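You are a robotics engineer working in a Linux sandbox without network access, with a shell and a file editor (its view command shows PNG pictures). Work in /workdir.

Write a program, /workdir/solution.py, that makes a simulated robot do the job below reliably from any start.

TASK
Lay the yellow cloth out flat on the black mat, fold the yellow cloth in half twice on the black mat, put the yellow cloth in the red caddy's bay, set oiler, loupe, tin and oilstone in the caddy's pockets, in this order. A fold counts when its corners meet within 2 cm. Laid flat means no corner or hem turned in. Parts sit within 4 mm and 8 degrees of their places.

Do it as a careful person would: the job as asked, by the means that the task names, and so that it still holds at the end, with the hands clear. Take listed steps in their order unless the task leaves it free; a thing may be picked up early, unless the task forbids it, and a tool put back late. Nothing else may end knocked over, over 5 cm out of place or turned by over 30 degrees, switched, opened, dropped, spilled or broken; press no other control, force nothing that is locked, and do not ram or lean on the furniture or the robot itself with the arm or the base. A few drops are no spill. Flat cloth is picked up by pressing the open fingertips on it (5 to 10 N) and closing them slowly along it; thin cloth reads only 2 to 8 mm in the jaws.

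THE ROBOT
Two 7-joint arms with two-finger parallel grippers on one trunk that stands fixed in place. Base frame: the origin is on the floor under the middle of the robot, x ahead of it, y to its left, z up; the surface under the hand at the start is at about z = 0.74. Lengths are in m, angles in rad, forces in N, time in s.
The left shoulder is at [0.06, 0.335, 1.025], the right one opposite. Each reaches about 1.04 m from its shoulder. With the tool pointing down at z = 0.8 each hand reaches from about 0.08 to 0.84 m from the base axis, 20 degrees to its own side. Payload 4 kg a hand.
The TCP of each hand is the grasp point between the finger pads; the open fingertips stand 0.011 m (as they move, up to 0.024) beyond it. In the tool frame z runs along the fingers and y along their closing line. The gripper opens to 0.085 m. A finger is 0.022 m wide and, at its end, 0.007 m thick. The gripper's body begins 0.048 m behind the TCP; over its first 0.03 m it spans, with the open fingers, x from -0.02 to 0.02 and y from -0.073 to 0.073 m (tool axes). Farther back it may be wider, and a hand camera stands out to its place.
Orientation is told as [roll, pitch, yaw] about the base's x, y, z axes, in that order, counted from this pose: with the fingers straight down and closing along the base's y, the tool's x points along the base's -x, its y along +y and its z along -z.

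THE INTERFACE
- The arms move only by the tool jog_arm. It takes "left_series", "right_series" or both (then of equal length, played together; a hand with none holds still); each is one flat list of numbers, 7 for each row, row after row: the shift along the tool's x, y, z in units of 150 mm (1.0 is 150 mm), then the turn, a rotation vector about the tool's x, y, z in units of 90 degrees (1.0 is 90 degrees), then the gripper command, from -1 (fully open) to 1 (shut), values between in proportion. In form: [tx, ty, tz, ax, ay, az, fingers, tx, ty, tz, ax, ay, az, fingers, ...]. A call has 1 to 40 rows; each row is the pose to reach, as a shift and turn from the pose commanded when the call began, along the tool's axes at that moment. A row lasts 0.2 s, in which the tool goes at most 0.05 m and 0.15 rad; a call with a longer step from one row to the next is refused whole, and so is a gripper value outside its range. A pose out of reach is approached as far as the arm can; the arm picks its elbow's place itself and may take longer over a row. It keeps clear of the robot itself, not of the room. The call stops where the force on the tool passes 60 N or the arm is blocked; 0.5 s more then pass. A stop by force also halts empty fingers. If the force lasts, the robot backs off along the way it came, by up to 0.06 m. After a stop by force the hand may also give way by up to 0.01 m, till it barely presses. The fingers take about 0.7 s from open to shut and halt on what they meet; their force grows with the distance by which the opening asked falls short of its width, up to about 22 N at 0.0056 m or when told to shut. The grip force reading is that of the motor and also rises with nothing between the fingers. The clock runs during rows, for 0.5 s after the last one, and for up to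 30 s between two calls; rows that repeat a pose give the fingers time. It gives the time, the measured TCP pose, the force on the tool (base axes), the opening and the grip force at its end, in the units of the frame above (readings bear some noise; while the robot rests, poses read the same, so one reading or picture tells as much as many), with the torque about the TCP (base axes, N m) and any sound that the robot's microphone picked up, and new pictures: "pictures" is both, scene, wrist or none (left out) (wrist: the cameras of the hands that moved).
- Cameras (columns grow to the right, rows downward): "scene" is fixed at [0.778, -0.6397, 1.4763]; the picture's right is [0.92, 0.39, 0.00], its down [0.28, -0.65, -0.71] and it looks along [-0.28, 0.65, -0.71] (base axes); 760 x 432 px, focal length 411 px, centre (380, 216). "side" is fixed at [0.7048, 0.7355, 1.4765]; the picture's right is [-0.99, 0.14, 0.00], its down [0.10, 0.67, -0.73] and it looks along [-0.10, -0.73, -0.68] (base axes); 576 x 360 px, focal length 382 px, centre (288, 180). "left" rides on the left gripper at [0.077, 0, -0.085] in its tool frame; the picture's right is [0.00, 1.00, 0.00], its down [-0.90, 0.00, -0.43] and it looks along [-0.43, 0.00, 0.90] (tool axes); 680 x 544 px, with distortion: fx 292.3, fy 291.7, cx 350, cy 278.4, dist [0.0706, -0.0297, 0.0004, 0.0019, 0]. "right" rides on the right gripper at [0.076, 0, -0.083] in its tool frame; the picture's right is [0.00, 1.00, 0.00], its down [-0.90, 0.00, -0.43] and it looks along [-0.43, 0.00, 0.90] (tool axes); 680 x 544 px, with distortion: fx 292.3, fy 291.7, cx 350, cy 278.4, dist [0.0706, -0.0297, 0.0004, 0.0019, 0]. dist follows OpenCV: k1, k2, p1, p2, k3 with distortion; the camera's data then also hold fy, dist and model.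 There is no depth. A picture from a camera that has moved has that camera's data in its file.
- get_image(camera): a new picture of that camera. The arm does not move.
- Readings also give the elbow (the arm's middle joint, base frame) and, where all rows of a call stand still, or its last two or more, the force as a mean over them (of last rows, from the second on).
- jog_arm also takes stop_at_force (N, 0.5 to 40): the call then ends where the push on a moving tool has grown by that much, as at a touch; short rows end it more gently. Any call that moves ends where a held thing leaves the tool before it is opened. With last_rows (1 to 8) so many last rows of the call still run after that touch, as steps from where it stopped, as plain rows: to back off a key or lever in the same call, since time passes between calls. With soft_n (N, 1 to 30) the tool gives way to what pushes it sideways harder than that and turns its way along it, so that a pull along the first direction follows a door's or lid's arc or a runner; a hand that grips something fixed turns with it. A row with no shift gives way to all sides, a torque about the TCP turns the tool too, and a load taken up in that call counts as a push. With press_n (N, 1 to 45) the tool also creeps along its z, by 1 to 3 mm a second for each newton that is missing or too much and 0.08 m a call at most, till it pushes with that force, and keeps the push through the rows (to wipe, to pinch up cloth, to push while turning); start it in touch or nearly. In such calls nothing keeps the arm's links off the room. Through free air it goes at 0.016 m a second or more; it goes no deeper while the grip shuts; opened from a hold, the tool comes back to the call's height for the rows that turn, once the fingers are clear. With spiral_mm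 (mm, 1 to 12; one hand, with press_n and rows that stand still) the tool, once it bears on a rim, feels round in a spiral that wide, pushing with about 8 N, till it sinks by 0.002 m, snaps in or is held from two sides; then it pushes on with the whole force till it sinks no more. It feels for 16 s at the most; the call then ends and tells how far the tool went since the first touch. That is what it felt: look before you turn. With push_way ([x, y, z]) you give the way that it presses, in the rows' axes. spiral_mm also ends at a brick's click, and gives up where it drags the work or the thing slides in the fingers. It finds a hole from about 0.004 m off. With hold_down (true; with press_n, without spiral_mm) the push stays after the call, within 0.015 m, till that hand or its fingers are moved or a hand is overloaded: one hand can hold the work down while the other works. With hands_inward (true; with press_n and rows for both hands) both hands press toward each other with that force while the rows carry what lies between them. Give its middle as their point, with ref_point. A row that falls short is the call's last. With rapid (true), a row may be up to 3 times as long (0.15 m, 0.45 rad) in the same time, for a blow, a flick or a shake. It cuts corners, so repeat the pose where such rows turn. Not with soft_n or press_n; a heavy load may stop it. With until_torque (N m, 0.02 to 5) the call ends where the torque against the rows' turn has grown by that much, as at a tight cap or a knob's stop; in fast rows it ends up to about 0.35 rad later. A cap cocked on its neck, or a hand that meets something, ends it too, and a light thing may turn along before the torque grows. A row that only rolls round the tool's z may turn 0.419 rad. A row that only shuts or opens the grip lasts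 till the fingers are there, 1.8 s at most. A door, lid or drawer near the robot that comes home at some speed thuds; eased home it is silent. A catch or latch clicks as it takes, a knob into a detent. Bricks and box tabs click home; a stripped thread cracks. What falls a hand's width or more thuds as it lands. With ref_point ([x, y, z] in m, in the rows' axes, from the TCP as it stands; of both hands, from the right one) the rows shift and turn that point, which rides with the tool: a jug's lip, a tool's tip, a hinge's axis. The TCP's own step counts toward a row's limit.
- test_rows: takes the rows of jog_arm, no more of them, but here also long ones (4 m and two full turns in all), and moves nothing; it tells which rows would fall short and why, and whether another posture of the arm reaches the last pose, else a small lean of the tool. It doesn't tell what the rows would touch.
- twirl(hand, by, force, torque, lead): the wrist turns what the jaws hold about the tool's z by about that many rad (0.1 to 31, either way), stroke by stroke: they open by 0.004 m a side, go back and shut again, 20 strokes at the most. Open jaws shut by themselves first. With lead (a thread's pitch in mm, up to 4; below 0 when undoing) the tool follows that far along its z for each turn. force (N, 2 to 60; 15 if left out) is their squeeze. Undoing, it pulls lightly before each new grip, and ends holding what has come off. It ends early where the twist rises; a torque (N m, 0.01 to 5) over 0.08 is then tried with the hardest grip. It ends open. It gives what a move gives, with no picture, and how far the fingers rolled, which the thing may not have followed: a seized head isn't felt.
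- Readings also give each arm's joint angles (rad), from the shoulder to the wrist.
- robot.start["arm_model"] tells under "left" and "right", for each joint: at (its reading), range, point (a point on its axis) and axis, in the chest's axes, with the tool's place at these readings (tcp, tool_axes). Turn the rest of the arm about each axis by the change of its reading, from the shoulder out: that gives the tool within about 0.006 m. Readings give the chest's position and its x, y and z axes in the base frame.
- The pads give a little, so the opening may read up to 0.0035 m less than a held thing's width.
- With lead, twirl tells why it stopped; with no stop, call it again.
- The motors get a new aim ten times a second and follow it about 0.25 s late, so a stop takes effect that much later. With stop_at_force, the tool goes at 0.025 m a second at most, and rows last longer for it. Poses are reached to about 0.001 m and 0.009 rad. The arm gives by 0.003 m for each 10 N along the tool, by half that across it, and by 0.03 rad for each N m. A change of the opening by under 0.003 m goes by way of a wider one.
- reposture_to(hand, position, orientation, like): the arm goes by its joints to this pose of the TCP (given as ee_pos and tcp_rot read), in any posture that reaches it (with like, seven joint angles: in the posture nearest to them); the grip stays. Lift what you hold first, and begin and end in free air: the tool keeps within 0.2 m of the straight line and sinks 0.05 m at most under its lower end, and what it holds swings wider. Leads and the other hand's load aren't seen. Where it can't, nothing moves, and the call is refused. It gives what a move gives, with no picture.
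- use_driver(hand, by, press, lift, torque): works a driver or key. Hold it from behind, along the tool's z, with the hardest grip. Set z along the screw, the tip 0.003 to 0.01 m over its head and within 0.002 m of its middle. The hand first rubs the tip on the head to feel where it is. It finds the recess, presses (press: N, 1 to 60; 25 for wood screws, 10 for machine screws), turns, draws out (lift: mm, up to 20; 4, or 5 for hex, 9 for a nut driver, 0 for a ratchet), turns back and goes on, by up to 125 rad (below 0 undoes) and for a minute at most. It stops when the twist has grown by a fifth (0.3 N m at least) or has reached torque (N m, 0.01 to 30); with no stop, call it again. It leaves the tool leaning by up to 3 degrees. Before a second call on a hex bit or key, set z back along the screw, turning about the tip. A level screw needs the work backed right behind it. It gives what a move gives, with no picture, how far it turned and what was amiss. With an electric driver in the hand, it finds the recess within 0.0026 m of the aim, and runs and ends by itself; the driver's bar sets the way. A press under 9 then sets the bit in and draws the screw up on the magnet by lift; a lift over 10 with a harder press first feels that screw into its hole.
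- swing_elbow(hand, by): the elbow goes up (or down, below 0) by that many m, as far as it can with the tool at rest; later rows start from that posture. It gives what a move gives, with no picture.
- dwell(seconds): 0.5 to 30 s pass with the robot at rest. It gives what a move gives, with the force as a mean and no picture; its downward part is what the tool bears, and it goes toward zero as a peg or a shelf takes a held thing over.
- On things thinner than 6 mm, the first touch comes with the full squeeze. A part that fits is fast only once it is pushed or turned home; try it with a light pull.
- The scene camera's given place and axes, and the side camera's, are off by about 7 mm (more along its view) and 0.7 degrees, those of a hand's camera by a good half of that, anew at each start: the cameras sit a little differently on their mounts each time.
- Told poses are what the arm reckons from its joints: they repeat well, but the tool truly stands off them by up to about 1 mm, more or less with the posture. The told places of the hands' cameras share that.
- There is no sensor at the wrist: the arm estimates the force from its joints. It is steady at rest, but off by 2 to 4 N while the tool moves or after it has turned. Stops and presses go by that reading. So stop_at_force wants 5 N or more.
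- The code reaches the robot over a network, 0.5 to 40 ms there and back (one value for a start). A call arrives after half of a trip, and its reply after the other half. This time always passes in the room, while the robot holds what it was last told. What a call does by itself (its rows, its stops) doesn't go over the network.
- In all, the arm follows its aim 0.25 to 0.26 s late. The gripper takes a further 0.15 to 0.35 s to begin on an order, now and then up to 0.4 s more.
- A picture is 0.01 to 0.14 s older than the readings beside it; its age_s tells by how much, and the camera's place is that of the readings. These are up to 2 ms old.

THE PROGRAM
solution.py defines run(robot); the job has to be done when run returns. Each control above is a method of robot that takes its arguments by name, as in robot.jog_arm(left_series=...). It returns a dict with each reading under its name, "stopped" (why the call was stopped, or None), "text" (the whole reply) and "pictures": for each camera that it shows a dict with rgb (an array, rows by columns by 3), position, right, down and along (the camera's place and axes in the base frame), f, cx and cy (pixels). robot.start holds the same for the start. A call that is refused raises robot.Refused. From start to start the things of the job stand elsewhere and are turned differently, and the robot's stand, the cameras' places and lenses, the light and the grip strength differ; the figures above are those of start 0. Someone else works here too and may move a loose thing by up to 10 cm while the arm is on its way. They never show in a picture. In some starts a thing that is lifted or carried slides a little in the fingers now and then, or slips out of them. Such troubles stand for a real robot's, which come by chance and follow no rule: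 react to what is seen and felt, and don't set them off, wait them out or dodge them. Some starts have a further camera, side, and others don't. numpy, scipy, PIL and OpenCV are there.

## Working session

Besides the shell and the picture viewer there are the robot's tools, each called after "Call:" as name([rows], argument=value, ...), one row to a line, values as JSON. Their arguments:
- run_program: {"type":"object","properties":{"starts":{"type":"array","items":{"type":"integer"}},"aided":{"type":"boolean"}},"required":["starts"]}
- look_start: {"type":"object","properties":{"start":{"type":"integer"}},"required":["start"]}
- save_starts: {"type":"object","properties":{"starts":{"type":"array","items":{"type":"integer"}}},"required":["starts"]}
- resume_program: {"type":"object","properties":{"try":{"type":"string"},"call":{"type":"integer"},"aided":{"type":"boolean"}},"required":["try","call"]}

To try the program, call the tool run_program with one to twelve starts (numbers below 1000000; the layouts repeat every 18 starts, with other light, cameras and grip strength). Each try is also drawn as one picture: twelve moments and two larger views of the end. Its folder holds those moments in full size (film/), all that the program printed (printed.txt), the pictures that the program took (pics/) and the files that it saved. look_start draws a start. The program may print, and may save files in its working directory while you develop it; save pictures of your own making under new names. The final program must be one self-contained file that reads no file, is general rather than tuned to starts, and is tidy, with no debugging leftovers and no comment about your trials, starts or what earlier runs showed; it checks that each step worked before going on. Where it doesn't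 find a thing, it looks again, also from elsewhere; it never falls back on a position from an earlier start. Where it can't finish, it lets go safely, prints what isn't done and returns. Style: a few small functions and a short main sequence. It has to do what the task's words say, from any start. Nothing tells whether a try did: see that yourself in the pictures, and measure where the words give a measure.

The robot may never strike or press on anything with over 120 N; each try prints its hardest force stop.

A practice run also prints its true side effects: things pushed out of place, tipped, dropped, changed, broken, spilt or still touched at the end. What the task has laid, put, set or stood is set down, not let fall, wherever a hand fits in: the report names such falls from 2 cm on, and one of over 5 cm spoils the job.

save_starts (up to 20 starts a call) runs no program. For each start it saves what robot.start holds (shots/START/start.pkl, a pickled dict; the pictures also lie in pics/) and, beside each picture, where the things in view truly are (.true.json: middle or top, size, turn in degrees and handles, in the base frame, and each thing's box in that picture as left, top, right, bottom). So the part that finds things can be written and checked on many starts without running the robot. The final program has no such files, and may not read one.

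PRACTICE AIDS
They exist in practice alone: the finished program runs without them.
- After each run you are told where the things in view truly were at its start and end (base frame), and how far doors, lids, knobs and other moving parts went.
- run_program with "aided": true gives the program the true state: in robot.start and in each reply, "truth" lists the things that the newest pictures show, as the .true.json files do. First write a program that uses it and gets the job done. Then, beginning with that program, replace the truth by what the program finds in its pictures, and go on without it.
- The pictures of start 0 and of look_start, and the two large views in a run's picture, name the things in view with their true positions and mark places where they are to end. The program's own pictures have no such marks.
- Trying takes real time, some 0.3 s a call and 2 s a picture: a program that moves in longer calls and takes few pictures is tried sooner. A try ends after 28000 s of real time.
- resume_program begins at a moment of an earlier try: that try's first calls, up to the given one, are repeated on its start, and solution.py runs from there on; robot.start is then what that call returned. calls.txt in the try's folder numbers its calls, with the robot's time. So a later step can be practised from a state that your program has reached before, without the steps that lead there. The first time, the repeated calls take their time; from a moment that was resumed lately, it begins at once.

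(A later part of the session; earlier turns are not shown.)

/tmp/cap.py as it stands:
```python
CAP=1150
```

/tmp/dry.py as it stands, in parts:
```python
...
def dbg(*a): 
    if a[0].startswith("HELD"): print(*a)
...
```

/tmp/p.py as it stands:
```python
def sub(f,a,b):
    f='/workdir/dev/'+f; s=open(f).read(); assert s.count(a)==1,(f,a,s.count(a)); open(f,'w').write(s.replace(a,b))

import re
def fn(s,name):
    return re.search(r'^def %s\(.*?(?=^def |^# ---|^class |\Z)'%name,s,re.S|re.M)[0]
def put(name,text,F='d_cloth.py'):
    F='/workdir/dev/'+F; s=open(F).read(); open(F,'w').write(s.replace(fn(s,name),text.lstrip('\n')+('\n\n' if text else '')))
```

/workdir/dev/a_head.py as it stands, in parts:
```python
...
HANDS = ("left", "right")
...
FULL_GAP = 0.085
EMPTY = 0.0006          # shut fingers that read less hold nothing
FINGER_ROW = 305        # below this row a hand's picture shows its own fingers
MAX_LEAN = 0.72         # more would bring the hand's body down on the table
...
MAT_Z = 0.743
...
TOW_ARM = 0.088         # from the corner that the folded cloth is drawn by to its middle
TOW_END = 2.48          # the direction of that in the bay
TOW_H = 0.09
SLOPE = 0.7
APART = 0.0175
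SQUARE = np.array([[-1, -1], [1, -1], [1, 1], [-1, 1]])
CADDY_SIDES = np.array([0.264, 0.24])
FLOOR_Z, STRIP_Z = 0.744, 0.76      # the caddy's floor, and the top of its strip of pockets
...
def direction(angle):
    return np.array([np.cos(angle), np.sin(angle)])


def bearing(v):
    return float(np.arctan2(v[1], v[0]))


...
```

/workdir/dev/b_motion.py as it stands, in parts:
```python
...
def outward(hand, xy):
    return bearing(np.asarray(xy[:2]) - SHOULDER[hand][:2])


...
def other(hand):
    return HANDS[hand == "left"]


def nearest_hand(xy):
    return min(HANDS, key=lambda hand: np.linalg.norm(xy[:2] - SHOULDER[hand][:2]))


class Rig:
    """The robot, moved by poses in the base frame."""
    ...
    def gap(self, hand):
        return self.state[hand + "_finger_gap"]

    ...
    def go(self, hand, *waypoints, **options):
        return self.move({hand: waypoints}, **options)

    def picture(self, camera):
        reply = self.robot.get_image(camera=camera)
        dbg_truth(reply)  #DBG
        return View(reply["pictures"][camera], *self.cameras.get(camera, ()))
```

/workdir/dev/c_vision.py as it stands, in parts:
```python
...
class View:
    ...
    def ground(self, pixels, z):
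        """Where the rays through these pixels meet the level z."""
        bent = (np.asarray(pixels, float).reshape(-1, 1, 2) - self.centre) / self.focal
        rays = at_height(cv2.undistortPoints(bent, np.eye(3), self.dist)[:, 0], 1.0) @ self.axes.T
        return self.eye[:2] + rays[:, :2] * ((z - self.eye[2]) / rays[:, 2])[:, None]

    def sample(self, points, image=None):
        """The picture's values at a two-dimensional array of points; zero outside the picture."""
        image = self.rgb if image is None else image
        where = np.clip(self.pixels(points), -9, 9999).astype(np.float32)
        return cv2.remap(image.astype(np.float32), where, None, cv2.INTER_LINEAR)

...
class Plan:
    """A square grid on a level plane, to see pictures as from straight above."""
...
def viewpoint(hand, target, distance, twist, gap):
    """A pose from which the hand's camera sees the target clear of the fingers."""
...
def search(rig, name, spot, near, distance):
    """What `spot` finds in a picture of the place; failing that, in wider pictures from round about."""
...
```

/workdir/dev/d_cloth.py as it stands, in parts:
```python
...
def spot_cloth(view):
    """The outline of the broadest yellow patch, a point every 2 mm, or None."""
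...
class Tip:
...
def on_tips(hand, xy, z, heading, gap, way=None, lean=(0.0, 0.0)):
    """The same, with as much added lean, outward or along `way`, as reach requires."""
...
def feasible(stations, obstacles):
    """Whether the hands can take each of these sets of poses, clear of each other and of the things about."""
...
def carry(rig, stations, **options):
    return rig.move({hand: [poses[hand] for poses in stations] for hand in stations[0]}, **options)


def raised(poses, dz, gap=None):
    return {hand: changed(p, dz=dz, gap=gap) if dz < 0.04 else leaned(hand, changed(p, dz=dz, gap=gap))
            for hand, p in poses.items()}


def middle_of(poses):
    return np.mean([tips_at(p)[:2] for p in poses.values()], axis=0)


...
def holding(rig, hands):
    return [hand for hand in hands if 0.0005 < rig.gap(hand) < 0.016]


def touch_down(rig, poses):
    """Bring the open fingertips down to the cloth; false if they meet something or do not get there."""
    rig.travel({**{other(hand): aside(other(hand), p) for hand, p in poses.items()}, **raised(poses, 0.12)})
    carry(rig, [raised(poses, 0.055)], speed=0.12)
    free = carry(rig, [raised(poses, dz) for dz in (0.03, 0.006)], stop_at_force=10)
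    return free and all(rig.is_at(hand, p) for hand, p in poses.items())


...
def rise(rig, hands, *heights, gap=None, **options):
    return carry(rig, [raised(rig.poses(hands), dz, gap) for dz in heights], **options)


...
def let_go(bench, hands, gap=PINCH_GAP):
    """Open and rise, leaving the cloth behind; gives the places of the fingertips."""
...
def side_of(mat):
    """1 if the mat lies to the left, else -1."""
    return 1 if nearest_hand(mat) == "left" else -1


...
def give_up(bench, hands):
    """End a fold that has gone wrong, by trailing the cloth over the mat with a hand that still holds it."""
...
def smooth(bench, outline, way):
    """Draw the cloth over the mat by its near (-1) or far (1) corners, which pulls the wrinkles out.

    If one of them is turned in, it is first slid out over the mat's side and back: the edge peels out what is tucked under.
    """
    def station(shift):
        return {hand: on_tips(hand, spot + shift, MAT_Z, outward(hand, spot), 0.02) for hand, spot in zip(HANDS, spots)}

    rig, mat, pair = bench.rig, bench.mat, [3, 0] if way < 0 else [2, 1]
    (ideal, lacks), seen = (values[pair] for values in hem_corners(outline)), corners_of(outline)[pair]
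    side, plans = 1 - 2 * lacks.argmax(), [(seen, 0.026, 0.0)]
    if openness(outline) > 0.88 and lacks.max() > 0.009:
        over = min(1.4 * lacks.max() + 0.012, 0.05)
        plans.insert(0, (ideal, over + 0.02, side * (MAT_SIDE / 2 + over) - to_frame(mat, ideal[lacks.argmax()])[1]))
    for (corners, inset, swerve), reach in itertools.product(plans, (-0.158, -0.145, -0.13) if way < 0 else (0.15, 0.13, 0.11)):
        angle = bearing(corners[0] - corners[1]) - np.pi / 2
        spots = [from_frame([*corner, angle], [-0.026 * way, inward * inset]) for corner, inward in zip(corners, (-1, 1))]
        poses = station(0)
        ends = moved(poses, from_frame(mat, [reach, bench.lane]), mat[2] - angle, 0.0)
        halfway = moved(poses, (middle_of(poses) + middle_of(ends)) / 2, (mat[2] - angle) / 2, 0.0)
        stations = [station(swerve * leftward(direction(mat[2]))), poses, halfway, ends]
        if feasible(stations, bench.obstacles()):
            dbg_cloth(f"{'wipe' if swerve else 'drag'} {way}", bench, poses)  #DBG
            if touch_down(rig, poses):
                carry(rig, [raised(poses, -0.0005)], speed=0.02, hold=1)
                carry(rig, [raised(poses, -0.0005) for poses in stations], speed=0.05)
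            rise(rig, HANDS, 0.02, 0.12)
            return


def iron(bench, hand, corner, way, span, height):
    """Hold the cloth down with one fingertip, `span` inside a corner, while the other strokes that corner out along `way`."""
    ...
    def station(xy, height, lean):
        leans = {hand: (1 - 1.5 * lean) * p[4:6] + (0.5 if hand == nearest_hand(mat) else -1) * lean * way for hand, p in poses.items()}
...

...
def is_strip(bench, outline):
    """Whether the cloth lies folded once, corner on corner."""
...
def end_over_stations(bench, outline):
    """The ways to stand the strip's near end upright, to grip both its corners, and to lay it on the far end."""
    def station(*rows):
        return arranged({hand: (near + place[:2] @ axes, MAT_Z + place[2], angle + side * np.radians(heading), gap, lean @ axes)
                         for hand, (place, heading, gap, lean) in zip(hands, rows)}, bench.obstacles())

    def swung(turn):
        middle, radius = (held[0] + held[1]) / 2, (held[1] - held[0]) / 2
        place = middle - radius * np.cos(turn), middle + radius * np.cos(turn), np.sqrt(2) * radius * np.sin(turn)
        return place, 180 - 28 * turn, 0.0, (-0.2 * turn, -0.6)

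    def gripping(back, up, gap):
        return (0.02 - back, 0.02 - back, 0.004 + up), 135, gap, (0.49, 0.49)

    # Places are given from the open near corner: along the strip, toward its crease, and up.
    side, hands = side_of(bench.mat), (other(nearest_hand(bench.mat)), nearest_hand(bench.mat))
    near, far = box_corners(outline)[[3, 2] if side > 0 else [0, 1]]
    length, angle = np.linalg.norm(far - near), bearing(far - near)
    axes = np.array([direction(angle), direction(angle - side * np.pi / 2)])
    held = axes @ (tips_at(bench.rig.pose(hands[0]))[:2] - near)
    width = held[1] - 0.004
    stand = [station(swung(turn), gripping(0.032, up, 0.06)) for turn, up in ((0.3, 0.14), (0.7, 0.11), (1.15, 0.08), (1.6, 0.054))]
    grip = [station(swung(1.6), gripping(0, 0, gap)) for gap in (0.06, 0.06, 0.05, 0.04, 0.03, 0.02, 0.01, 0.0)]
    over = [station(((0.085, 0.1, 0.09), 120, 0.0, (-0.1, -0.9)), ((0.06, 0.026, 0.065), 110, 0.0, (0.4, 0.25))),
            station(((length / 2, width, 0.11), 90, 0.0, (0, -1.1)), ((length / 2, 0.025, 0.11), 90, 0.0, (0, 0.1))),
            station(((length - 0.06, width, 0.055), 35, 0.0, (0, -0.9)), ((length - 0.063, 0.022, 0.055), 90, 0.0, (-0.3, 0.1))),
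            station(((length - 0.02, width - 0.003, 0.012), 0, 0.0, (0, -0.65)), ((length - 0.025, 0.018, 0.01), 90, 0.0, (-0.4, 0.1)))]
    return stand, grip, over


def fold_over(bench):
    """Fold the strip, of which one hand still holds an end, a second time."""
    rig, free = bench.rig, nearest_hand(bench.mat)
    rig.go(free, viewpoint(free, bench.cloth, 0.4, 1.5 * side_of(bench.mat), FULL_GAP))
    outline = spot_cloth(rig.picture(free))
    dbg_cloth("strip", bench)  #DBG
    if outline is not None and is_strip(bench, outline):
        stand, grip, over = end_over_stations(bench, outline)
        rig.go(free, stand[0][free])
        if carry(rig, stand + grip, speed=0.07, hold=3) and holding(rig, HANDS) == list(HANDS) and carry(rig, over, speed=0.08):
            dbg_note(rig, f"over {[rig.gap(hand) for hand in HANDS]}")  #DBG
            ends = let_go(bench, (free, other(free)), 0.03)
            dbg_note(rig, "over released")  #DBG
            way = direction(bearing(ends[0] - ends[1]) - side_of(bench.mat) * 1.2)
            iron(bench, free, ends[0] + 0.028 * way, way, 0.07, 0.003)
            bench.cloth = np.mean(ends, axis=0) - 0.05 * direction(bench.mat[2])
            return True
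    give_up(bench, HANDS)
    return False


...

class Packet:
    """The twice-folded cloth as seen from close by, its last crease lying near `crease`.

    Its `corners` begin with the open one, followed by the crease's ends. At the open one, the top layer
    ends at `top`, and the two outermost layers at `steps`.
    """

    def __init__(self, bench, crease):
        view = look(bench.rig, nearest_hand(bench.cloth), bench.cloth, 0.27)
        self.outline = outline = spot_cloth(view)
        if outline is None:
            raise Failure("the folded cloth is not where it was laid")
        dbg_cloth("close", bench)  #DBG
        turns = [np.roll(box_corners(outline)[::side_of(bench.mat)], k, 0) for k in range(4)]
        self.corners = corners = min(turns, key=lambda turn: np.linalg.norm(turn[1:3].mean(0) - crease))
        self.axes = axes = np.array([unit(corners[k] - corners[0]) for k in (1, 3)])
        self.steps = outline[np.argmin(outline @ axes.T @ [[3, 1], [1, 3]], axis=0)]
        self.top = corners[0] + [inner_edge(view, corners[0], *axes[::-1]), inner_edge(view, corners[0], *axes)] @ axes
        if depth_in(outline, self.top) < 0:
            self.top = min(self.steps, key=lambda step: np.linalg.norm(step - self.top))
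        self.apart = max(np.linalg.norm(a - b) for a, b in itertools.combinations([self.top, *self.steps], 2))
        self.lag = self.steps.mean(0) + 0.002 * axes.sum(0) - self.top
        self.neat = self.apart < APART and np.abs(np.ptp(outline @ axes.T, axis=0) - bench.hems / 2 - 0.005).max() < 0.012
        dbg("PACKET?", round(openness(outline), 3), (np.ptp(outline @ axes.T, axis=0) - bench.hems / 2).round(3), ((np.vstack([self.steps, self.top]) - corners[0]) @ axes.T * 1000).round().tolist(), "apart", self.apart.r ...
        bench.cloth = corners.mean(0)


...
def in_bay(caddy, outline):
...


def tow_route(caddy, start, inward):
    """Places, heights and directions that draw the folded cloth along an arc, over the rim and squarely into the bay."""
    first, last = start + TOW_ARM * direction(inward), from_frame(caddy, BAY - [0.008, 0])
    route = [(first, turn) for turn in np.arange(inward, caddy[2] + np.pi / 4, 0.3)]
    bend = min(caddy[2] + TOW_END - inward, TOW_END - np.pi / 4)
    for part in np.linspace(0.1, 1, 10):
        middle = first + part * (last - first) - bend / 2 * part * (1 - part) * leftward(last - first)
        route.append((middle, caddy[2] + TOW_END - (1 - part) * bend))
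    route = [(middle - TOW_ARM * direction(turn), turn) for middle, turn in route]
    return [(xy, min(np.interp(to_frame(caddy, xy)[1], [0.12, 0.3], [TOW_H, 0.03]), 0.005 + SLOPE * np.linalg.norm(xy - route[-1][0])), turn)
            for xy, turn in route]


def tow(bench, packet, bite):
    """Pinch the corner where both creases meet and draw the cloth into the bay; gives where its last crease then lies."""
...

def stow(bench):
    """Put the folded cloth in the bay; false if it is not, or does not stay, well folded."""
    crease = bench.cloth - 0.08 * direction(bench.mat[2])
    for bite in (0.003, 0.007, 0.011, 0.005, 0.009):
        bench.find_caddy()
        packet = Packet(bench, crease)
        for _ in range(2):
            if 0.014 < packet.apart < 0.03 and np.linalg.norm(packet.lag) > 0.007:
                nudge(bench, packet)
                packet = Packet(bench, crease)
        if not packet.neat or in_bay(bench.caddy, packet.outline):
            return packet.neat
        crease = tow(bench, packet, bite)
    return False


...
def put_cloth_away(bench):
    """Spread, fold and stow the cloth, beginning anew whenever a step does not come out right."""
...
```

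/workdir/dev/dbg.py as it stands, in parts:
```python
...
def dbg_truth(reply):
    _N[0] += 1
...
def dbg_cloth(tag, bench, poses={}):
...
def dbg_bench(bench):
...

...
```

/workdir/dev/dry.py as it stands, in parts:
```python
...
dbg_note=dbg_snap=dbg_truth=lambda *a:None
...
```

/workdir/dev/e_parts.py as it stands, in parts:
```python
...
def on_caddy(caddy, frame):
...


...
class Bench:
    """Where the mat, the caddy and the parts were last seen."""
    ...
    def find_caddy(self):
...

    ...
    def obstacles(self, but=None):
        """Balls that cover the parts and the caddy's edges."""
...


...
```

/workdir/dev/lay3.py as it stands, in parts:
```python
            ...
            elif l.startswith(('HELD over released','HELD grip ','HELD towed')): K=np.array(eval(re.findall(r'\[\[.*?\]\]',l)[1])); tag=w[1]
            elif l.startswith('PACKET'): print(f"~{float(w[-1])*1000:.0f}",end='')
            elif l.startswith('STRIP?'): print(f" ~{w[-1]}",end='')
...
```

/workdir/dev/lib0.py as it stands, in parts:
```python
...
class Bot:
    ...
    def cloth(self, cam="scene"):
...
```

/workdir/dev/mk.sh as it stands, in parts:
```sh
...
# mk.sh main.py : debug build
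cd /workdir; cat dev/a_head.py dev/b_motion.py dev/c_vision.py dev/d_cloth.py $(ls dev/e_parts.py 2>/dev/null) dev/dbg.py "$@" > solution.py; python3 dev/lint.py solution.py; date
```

View /tmp/m.png

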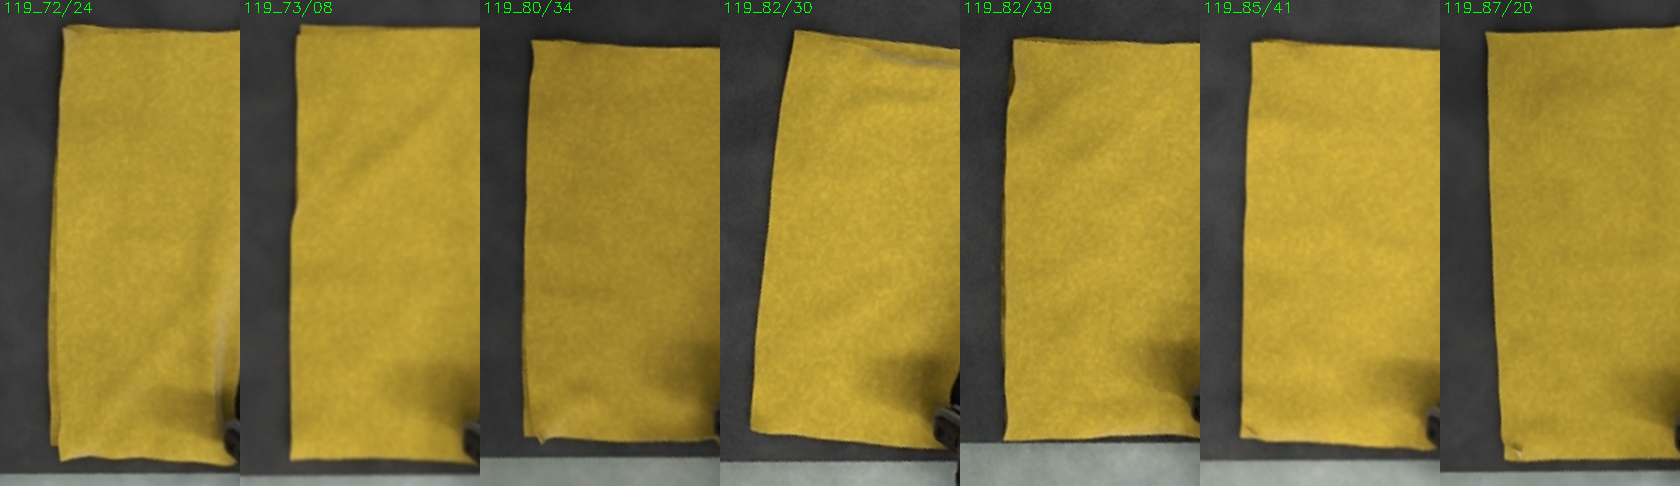

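```bash
cd /workdir; python3 dev/seq.py 200 9 119_start75:10:28 119_start87:0:18 119_start80:4:22
```

```text
(no output)
```

View /tmp/m.png

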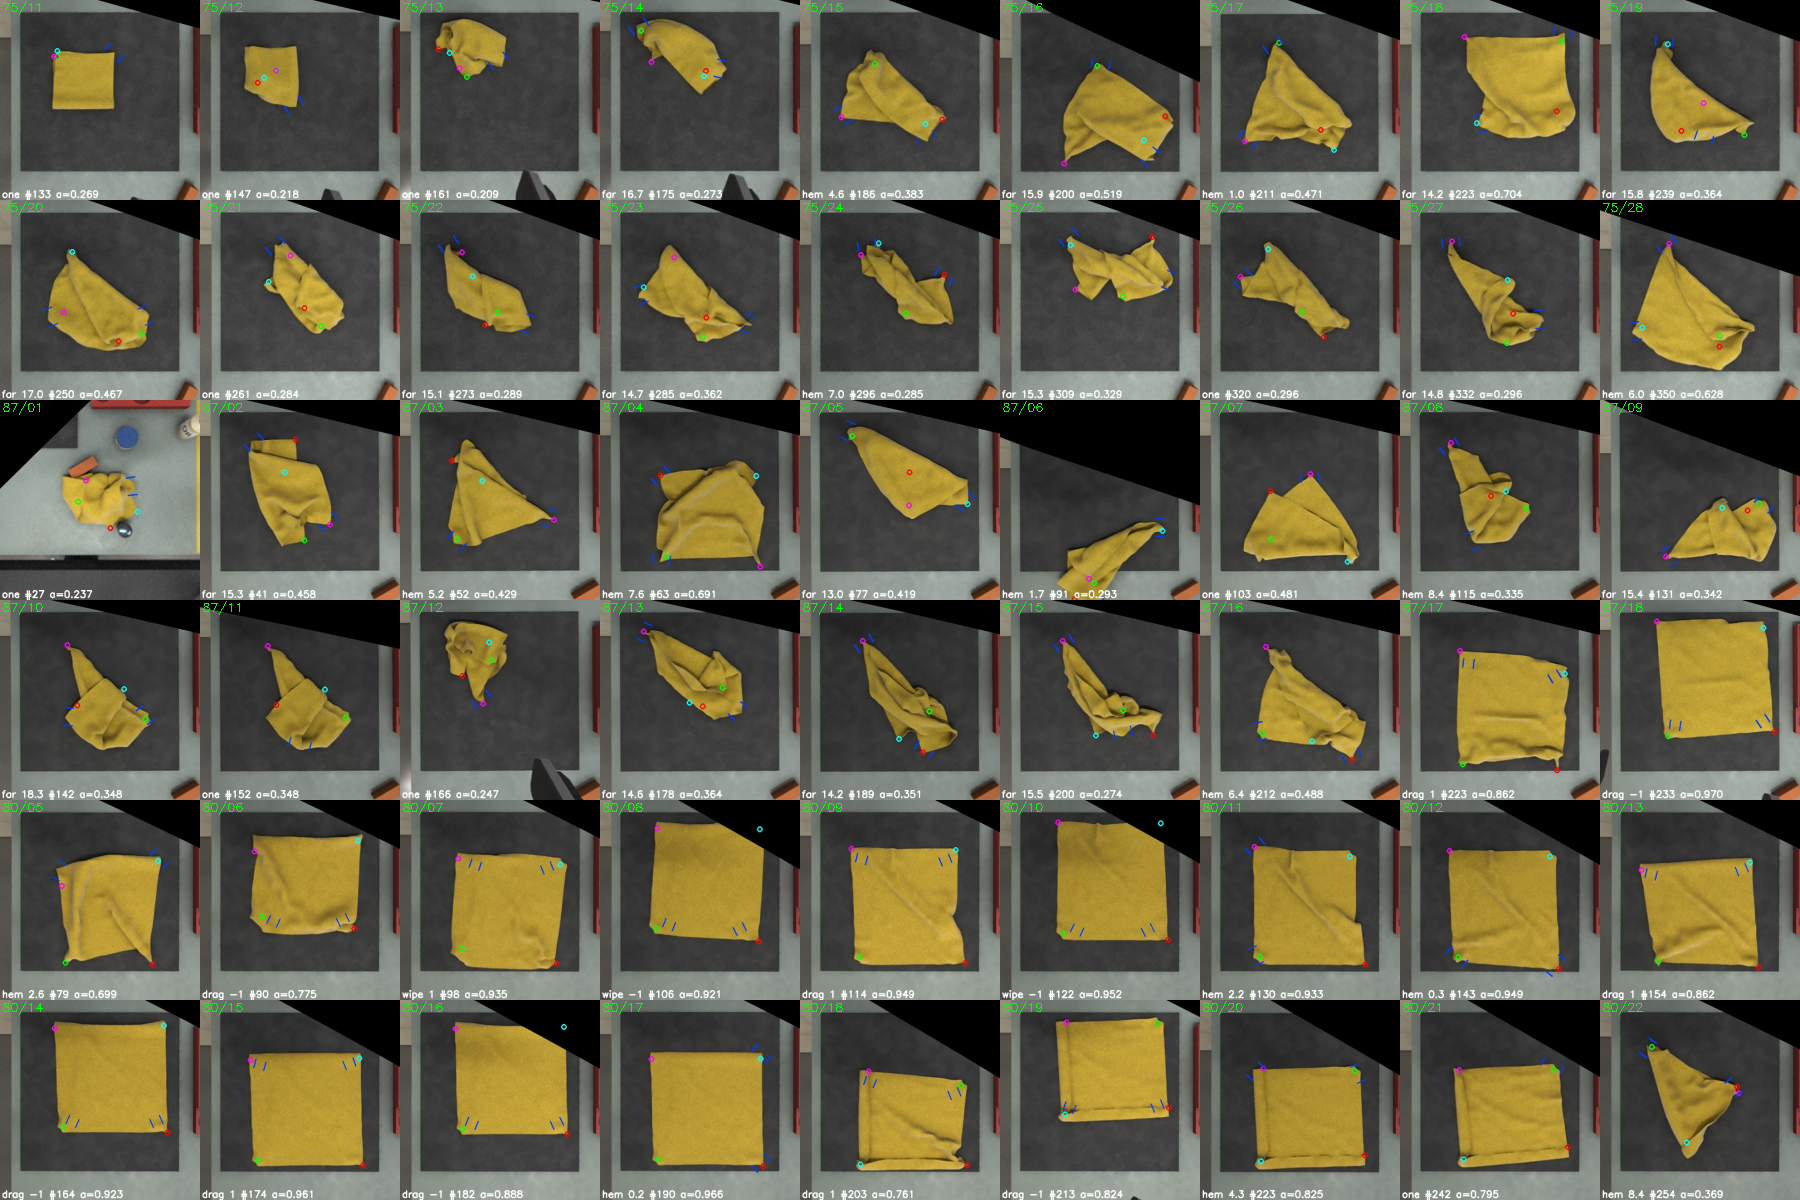

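```bash
cd /workdir; python3 - <<'E'
import glob,re
n=0; cnt={}
for f in sorted(glob.glob('runs/*/log.txt')):
    L=open(f).read().split('\n')
    if not any(l.startswith('POCKET') for l in L): continue
    n+=1; part=None
    for i,l in enumerate(L):
        if l.startswith('PART '): part=l.split()[1]
        if l.startswith('POCKET'): cnt[l.split()[1]]=cnt.get(l.split()[1],0)+1
        if part and 'left the tool' in l and l.startswith('  #'):
            nx=[x for x in L[i:] if x.startswith(('PART '+part,'Failure'))][:1]
            print(f[5:-8],part,re.search(r'\| \w (\[.*?\])',l)[1][:22],'->',nx and re.sub(r'err \[.*?\]','',nx[0])[5:75])
print(n,cnt)
E
```

```text
048_start28 tin [0.57, -0.329, 0.847,  -> re the tin was not found
048_start31 oiler [0.526, -0.117, 0.857, -> oiler #43 [0.4917, -0.1565, -0.0]  [0.74, 0.858] 0 over 0.4 share 1.0
100_start8 tin [0.406, -0.231, 0.812, -> tin #173 [0.3561, -0.1928, -0.0]  [0.74, 0.772] 0 over 0.3 share 1.0
101_start15 oilstone [0.506, -0.16, 0.81, 1 -> oilstone #253 [0.477, -0.1114, 0.362]  [0.74, 0.765] 0 over -0.0 share
101_start15 oilstone [0.504, -0.157, 0.811, -> oilstone #268 [0.4799, -0.1108, 0.3596]  [0.74, 0.765] 0 over -0.1 sha
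119_start76 oilstone [0.486, -0.121, 0.811, -> oilstone #179 [0.4479, -0.0731, 0.2538]  [0.74, 0.765] 0 over 0.1 shar
119_start80 tin [0.442, -0.263, 0.812, -> tin #486 [0.3929, -0.2116, 0.0]  [0.74, 0.772] 0 over 0.3 share 1.0
119_start87 tin [0.539, -0.208, 0.812, -> tin #388 [0.5437, -0.2147, -0.0]  [0.74, 0.772] 0 over -0.0 share 1.0
33 {'oiler': 33, 'tin': 32, 'oilstone': 34, 'loupe': 31}
```

```bash
cd /workdir; python3 - <<'E'
exec(open('/tmp/p.py').read())
sub('d_cloth.py','''                carry(rig, [raised(poses, -0.0005) for poses in stations], speed=0.05)
''','''                carry(rig, [raised(poses, -0.0005) for poses in stations], speed=0.05)
                bench.cloth = bench.cloth + middle_of(ends) - middle_of(poses)
''')
sub('d_cloth.py','''    grip = [station(swung(1.6), gripping(0, 0, gap)) for gap in (0.06, 0.06, 0.05, 0.04, 0.03, 0.02, 0.01, 0.0)]
''','''    grips = ([station(swung(1.6), gripping(-deeper, -deeper / 3, gap)) for gap in (0.06, 0.06, 0.06, 0.05, 0.04, 0.03, 0.02, 0.01, 0.0)]
             for deeper in (0, 0.007))
''')
sub('d_cloth.py','    return stand, grip, over\n','    return stand, grips, over\n')
put('fold_over','''
def take_corners(rig, hand, stand, grips):
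    """Grip both corners of the strip's near end, again and deeper if the grip reads too thin; true if both hands hold."""
    rig.go(hand, stand[0][hand])
    for before, grip in zip((stand, []), grips):
        if not carry(rig, before + grip, speed=0.07, hold=3) or rig.gap(hand) > TWO_CORNERS:
            break
        dbg("REGRIP", rig.gap(hand))  #DBG
    return holding(rig, HANDS) == list(HANDS)


def fold_over(bench):
    """Fold the strip, of which one hand still holds an end, a second time."""
    rig, free = bench.rig, nearest_hand(bench.mat)
    rig.go(free, viewpoint(free, bench.cloth, 0.4, 1.5 * side_of(bench.mat), FULL_GAP))
    outline = spot_cloth(rig.picture(free))
    dbg_cloth("strip", bench)  #DBG
    if outline is not None and is_strip(bench, outline):
        stand, grips, over = end_over_stations(bench, outline)
        if take_corners(rig, free, stand, grips) and carry(rig, over, speed=0.08):
            dbg_note(rig, f"over {[rig.gap(hand) for hand in HANDS]}")  #DBG
            ends = let_go(bench, (free, other(free)), 0.03)
            dbg_note(rig, "over released")  #DBG
            way = direction(bearing(ends[0] - ends[-1]) - side_of(bench.mat) * 1.3)
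            iron(bench, free, ends[0] + 0.028 * way, way, 0.07, 0.0027)
            bench.cloth = np.mean(ends, axis=0) - 0.05 * direction(bench.mat[2])
            return True
    give_up(bench, HANDS)
    return False
''')
sub('d_cloth.py','station(((length - 0.02, width - 0.003, 0.012), 0, 0.0, (0, -0.65)), ((length - 0.025, 0.018, 0.01)','station(((length - 0.022, width - 0.005, 0.012), 0, 0.0, (0, -0.65)), ((length - 0.027, 0.016, 0.01)')
sub('d_cloth.py','''class Packet:''','''def is_plain(view, middle):
    """Whether no edge of a layer runs across the middle of the folded cloth."""
    shade = np.log(view.sample(Plan(middle, 0.033, MAT_Z + 0.004, 0.001).points)[..., 1] + 1)
    return np.percentile(np.hypot(*np.gradient(ndimage.gaussian_filter(shade, 1) - ndimage.gaussian_filter(shade, 5))), 98) < 0.045


class Packet:''')
sub('d_cloth.py','''        self.neat = self.apart < APART and np.abs(np.ptp(outline @ axes.T, axis=0) - bench.hems / 2 - 0.005).max() < 0.012
''','''        misfit = np.abs(np.ptp(outline @ axes.T, axis=0) - bench.hems / 2 - 0.005).max()
        self.neat = self.apart < 0.019 and misfit < 0.012 and is_plain(view, corners.mean(0))
''')
put('nudge','''
def nudge(bench, packet, height):
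    """Slide the top layer's corner onto the others with the shut fingertips, which stay this high over the ground."""
    hand, spot = nearest_hand(packet.top), packet.top + 0.018 * packet.axes.sum(0)
    z = height + (FLOOR_Z if on_caddy(bench.caddy, spot) else MAT_Z)
    stroke = [{hand: on_tips(hand, xy, z, outward(hand, spot), 0.0)} for xy in (spot, spot + packet.lag)]
    dbg("NUDGE", (-packet.axes @ packet.lag * 1000).round())  #DBG
    if feasible(stroke, bench.obstacles()):
        if touch_down(bench.rig, stroke[0]):
            carry(bench.rig, stroke[:1] + stroke, speed=0.015, hold=2)
        rise(bench.rig, [hand], 0.02, 0.12)


def square_up(bench, crease):
    """Look at the folded cloth and, pressing a little more each time, nudge its corners together."""
    packet = Packet(bench, crease)
    for height in (0.003, 0.0024, 0.0018):
        if 0.013 < packet.apart < 0.03 and np.linalg.norm(packet.lag) > 0.006:
            nudge(bench, packet, height)
            packet = Packet(bench, crease)
    return packet
''')
put('stow','''
def stow(bench):
    """Put the folded cloth in the bay; false if it is not, or does not stay, well folded."""
    crease = bench.cloth - 0.08 * direction(bench.mat[2])
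    for bite in (0.003, 0.007, 0.011, 0.005, 0.009):
        packet = square_up(bench, crease)
        if not packet.neat:
            break
        bench.find_caddy()
        if in_bay(bench.caddy, packet.outline):
            return True
        crease = tow(bench, packet, bite)
    return False
''')
sub('a_head.py','TOW_END = 2.48          # the direction of that in the bay\nTOW_H = 0.09\nSLOPE = 0.7\nAPART = 0.0175\n','TOW_END = 2.42          # the direction of that in the bay\n')
sub('a_head.py','FINGER_ROW =','TWO_CORNERS = 0.0023    # and those that read less than this hold only one of two corners\nFINGER_ROW =')
sub('d_cloth.py','[TOW_H, 0.03]), 0.005 + SLOPE *','[0.07, 0.025]), 0.005 + 0.55 *')
sub('d_cloth.py','BAY - [0.008, 0])','BAY - [0.008, 0.006])')
s=open('dev/lay3.py').read().replace("            elif l.startswith('PACKET')","            elif l.startswith('REGRIP'): print(' R'+w[1][-2:],end='')\n            elif l.startswith('HELD over ['): print(' G'+w[2][-3:-1],end='')\n            elif l.startswith('PACKET')"); open('dev/lay3.py','w').write(s)
E
cat > dev/e44.py <<'E'

@guarded
def run(robot):
    rig = Rig(robot)
    dbg_truth(robot.start); _N[0] = 0
    bench = Bench(rig); dbg_bench(bench)
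    while rig.state["time"] < CAP - 250:
        put_cloth_away(bench); dbg("DONE", "OK")
E
echo CAP=950 >/tmp/cap.py; dev/mk.sh /tmp/cap.py dev/e44.py; cat dev/dry.py | head -50
```

```text
unused: ['set_part', 'resumed', 'dbg_snap']
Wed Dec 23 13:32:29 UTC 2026
import sys,time; sys.path.insert(0,'/workdir/dev')
exec(open('/workdir/dev/off.py').read()); exec(open('/workdir/dev/fake.py').read())
exec(open('/tmp/res.py').read())
def dbg_call(rig,rows,first,options):
    for k in range(first,min(first+40,len(next(iter(rows.values()))))):
        ps={**rig.poses(),**{h:r[k] for h,r in rows.items()}}
        W[0]=min(W[0],arms_apart(ps)); W[1]=max(W[1],max(stretch(h,p) for h,p in ps.items())); W[2]=min(W[2],min(clearance(body(h,p),b.obstacles()) for h,p in ps.items()))
        W[3]=max(W[3],max(abs(p[3]-outward(h,arm_joints(h,p)[1])) for h,p in ps.items()))
        W[4]=min(W[4],min((body(h,p)[:,2]-body(h,p)[:,3]-MAT_Z)[[0,1,6,7,10,11]].min() for h,p in ps.items()))
dbg_note=dbg_snap=dbg_truth=lambda *a:None
box=lambda c,sides: resampled(np.vstack([np.linspace(p,q,200)[:-1] for p,q in zip(c+SQUARE*sides/2,np.roll(c+SQUARE*sides/2,-1,0))]))
def part(f):
    W[:]=[1,0,1,0,1]; t=time.time()
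    try: r=f()
    except Failure as e: import traceback; return str(e)+traceback.format_exc().split('\n')[-7]
    return f"{r if r is None or np.size(r)==1 else ''} {np.round(W,3).tolist()} {time.time()-t:.0f}s"
for s in map(int,sys.argv[1:] or range(18)):
    b=bench_of(s); b.rig=Rig(Fake(s)); W=[1,0,1,0,1]; b.rig.travel({h:rest_pose(h) for h in HANDS}); sd=side_of(b.mat)
    r1=part(lambda: halve(b,box(b.mat[:2]+[-0.034,-0.025*sd],HEMS[::-1])))
    b.rig.picture=lambda h:None; spot_cloth=lambda v: box(b.cloth+[0,-0.03*sd],np.array([0.296,0.138]))
    r2=part(lambda: fold_over(b))
    r3=part(lambda: tow(b,box(b.cloth,np.array([0.148,0.14])),b.cloth-[0.08,0],0.02))
    print(s,r1,'|',r2,'|',r3,flush=True)
```

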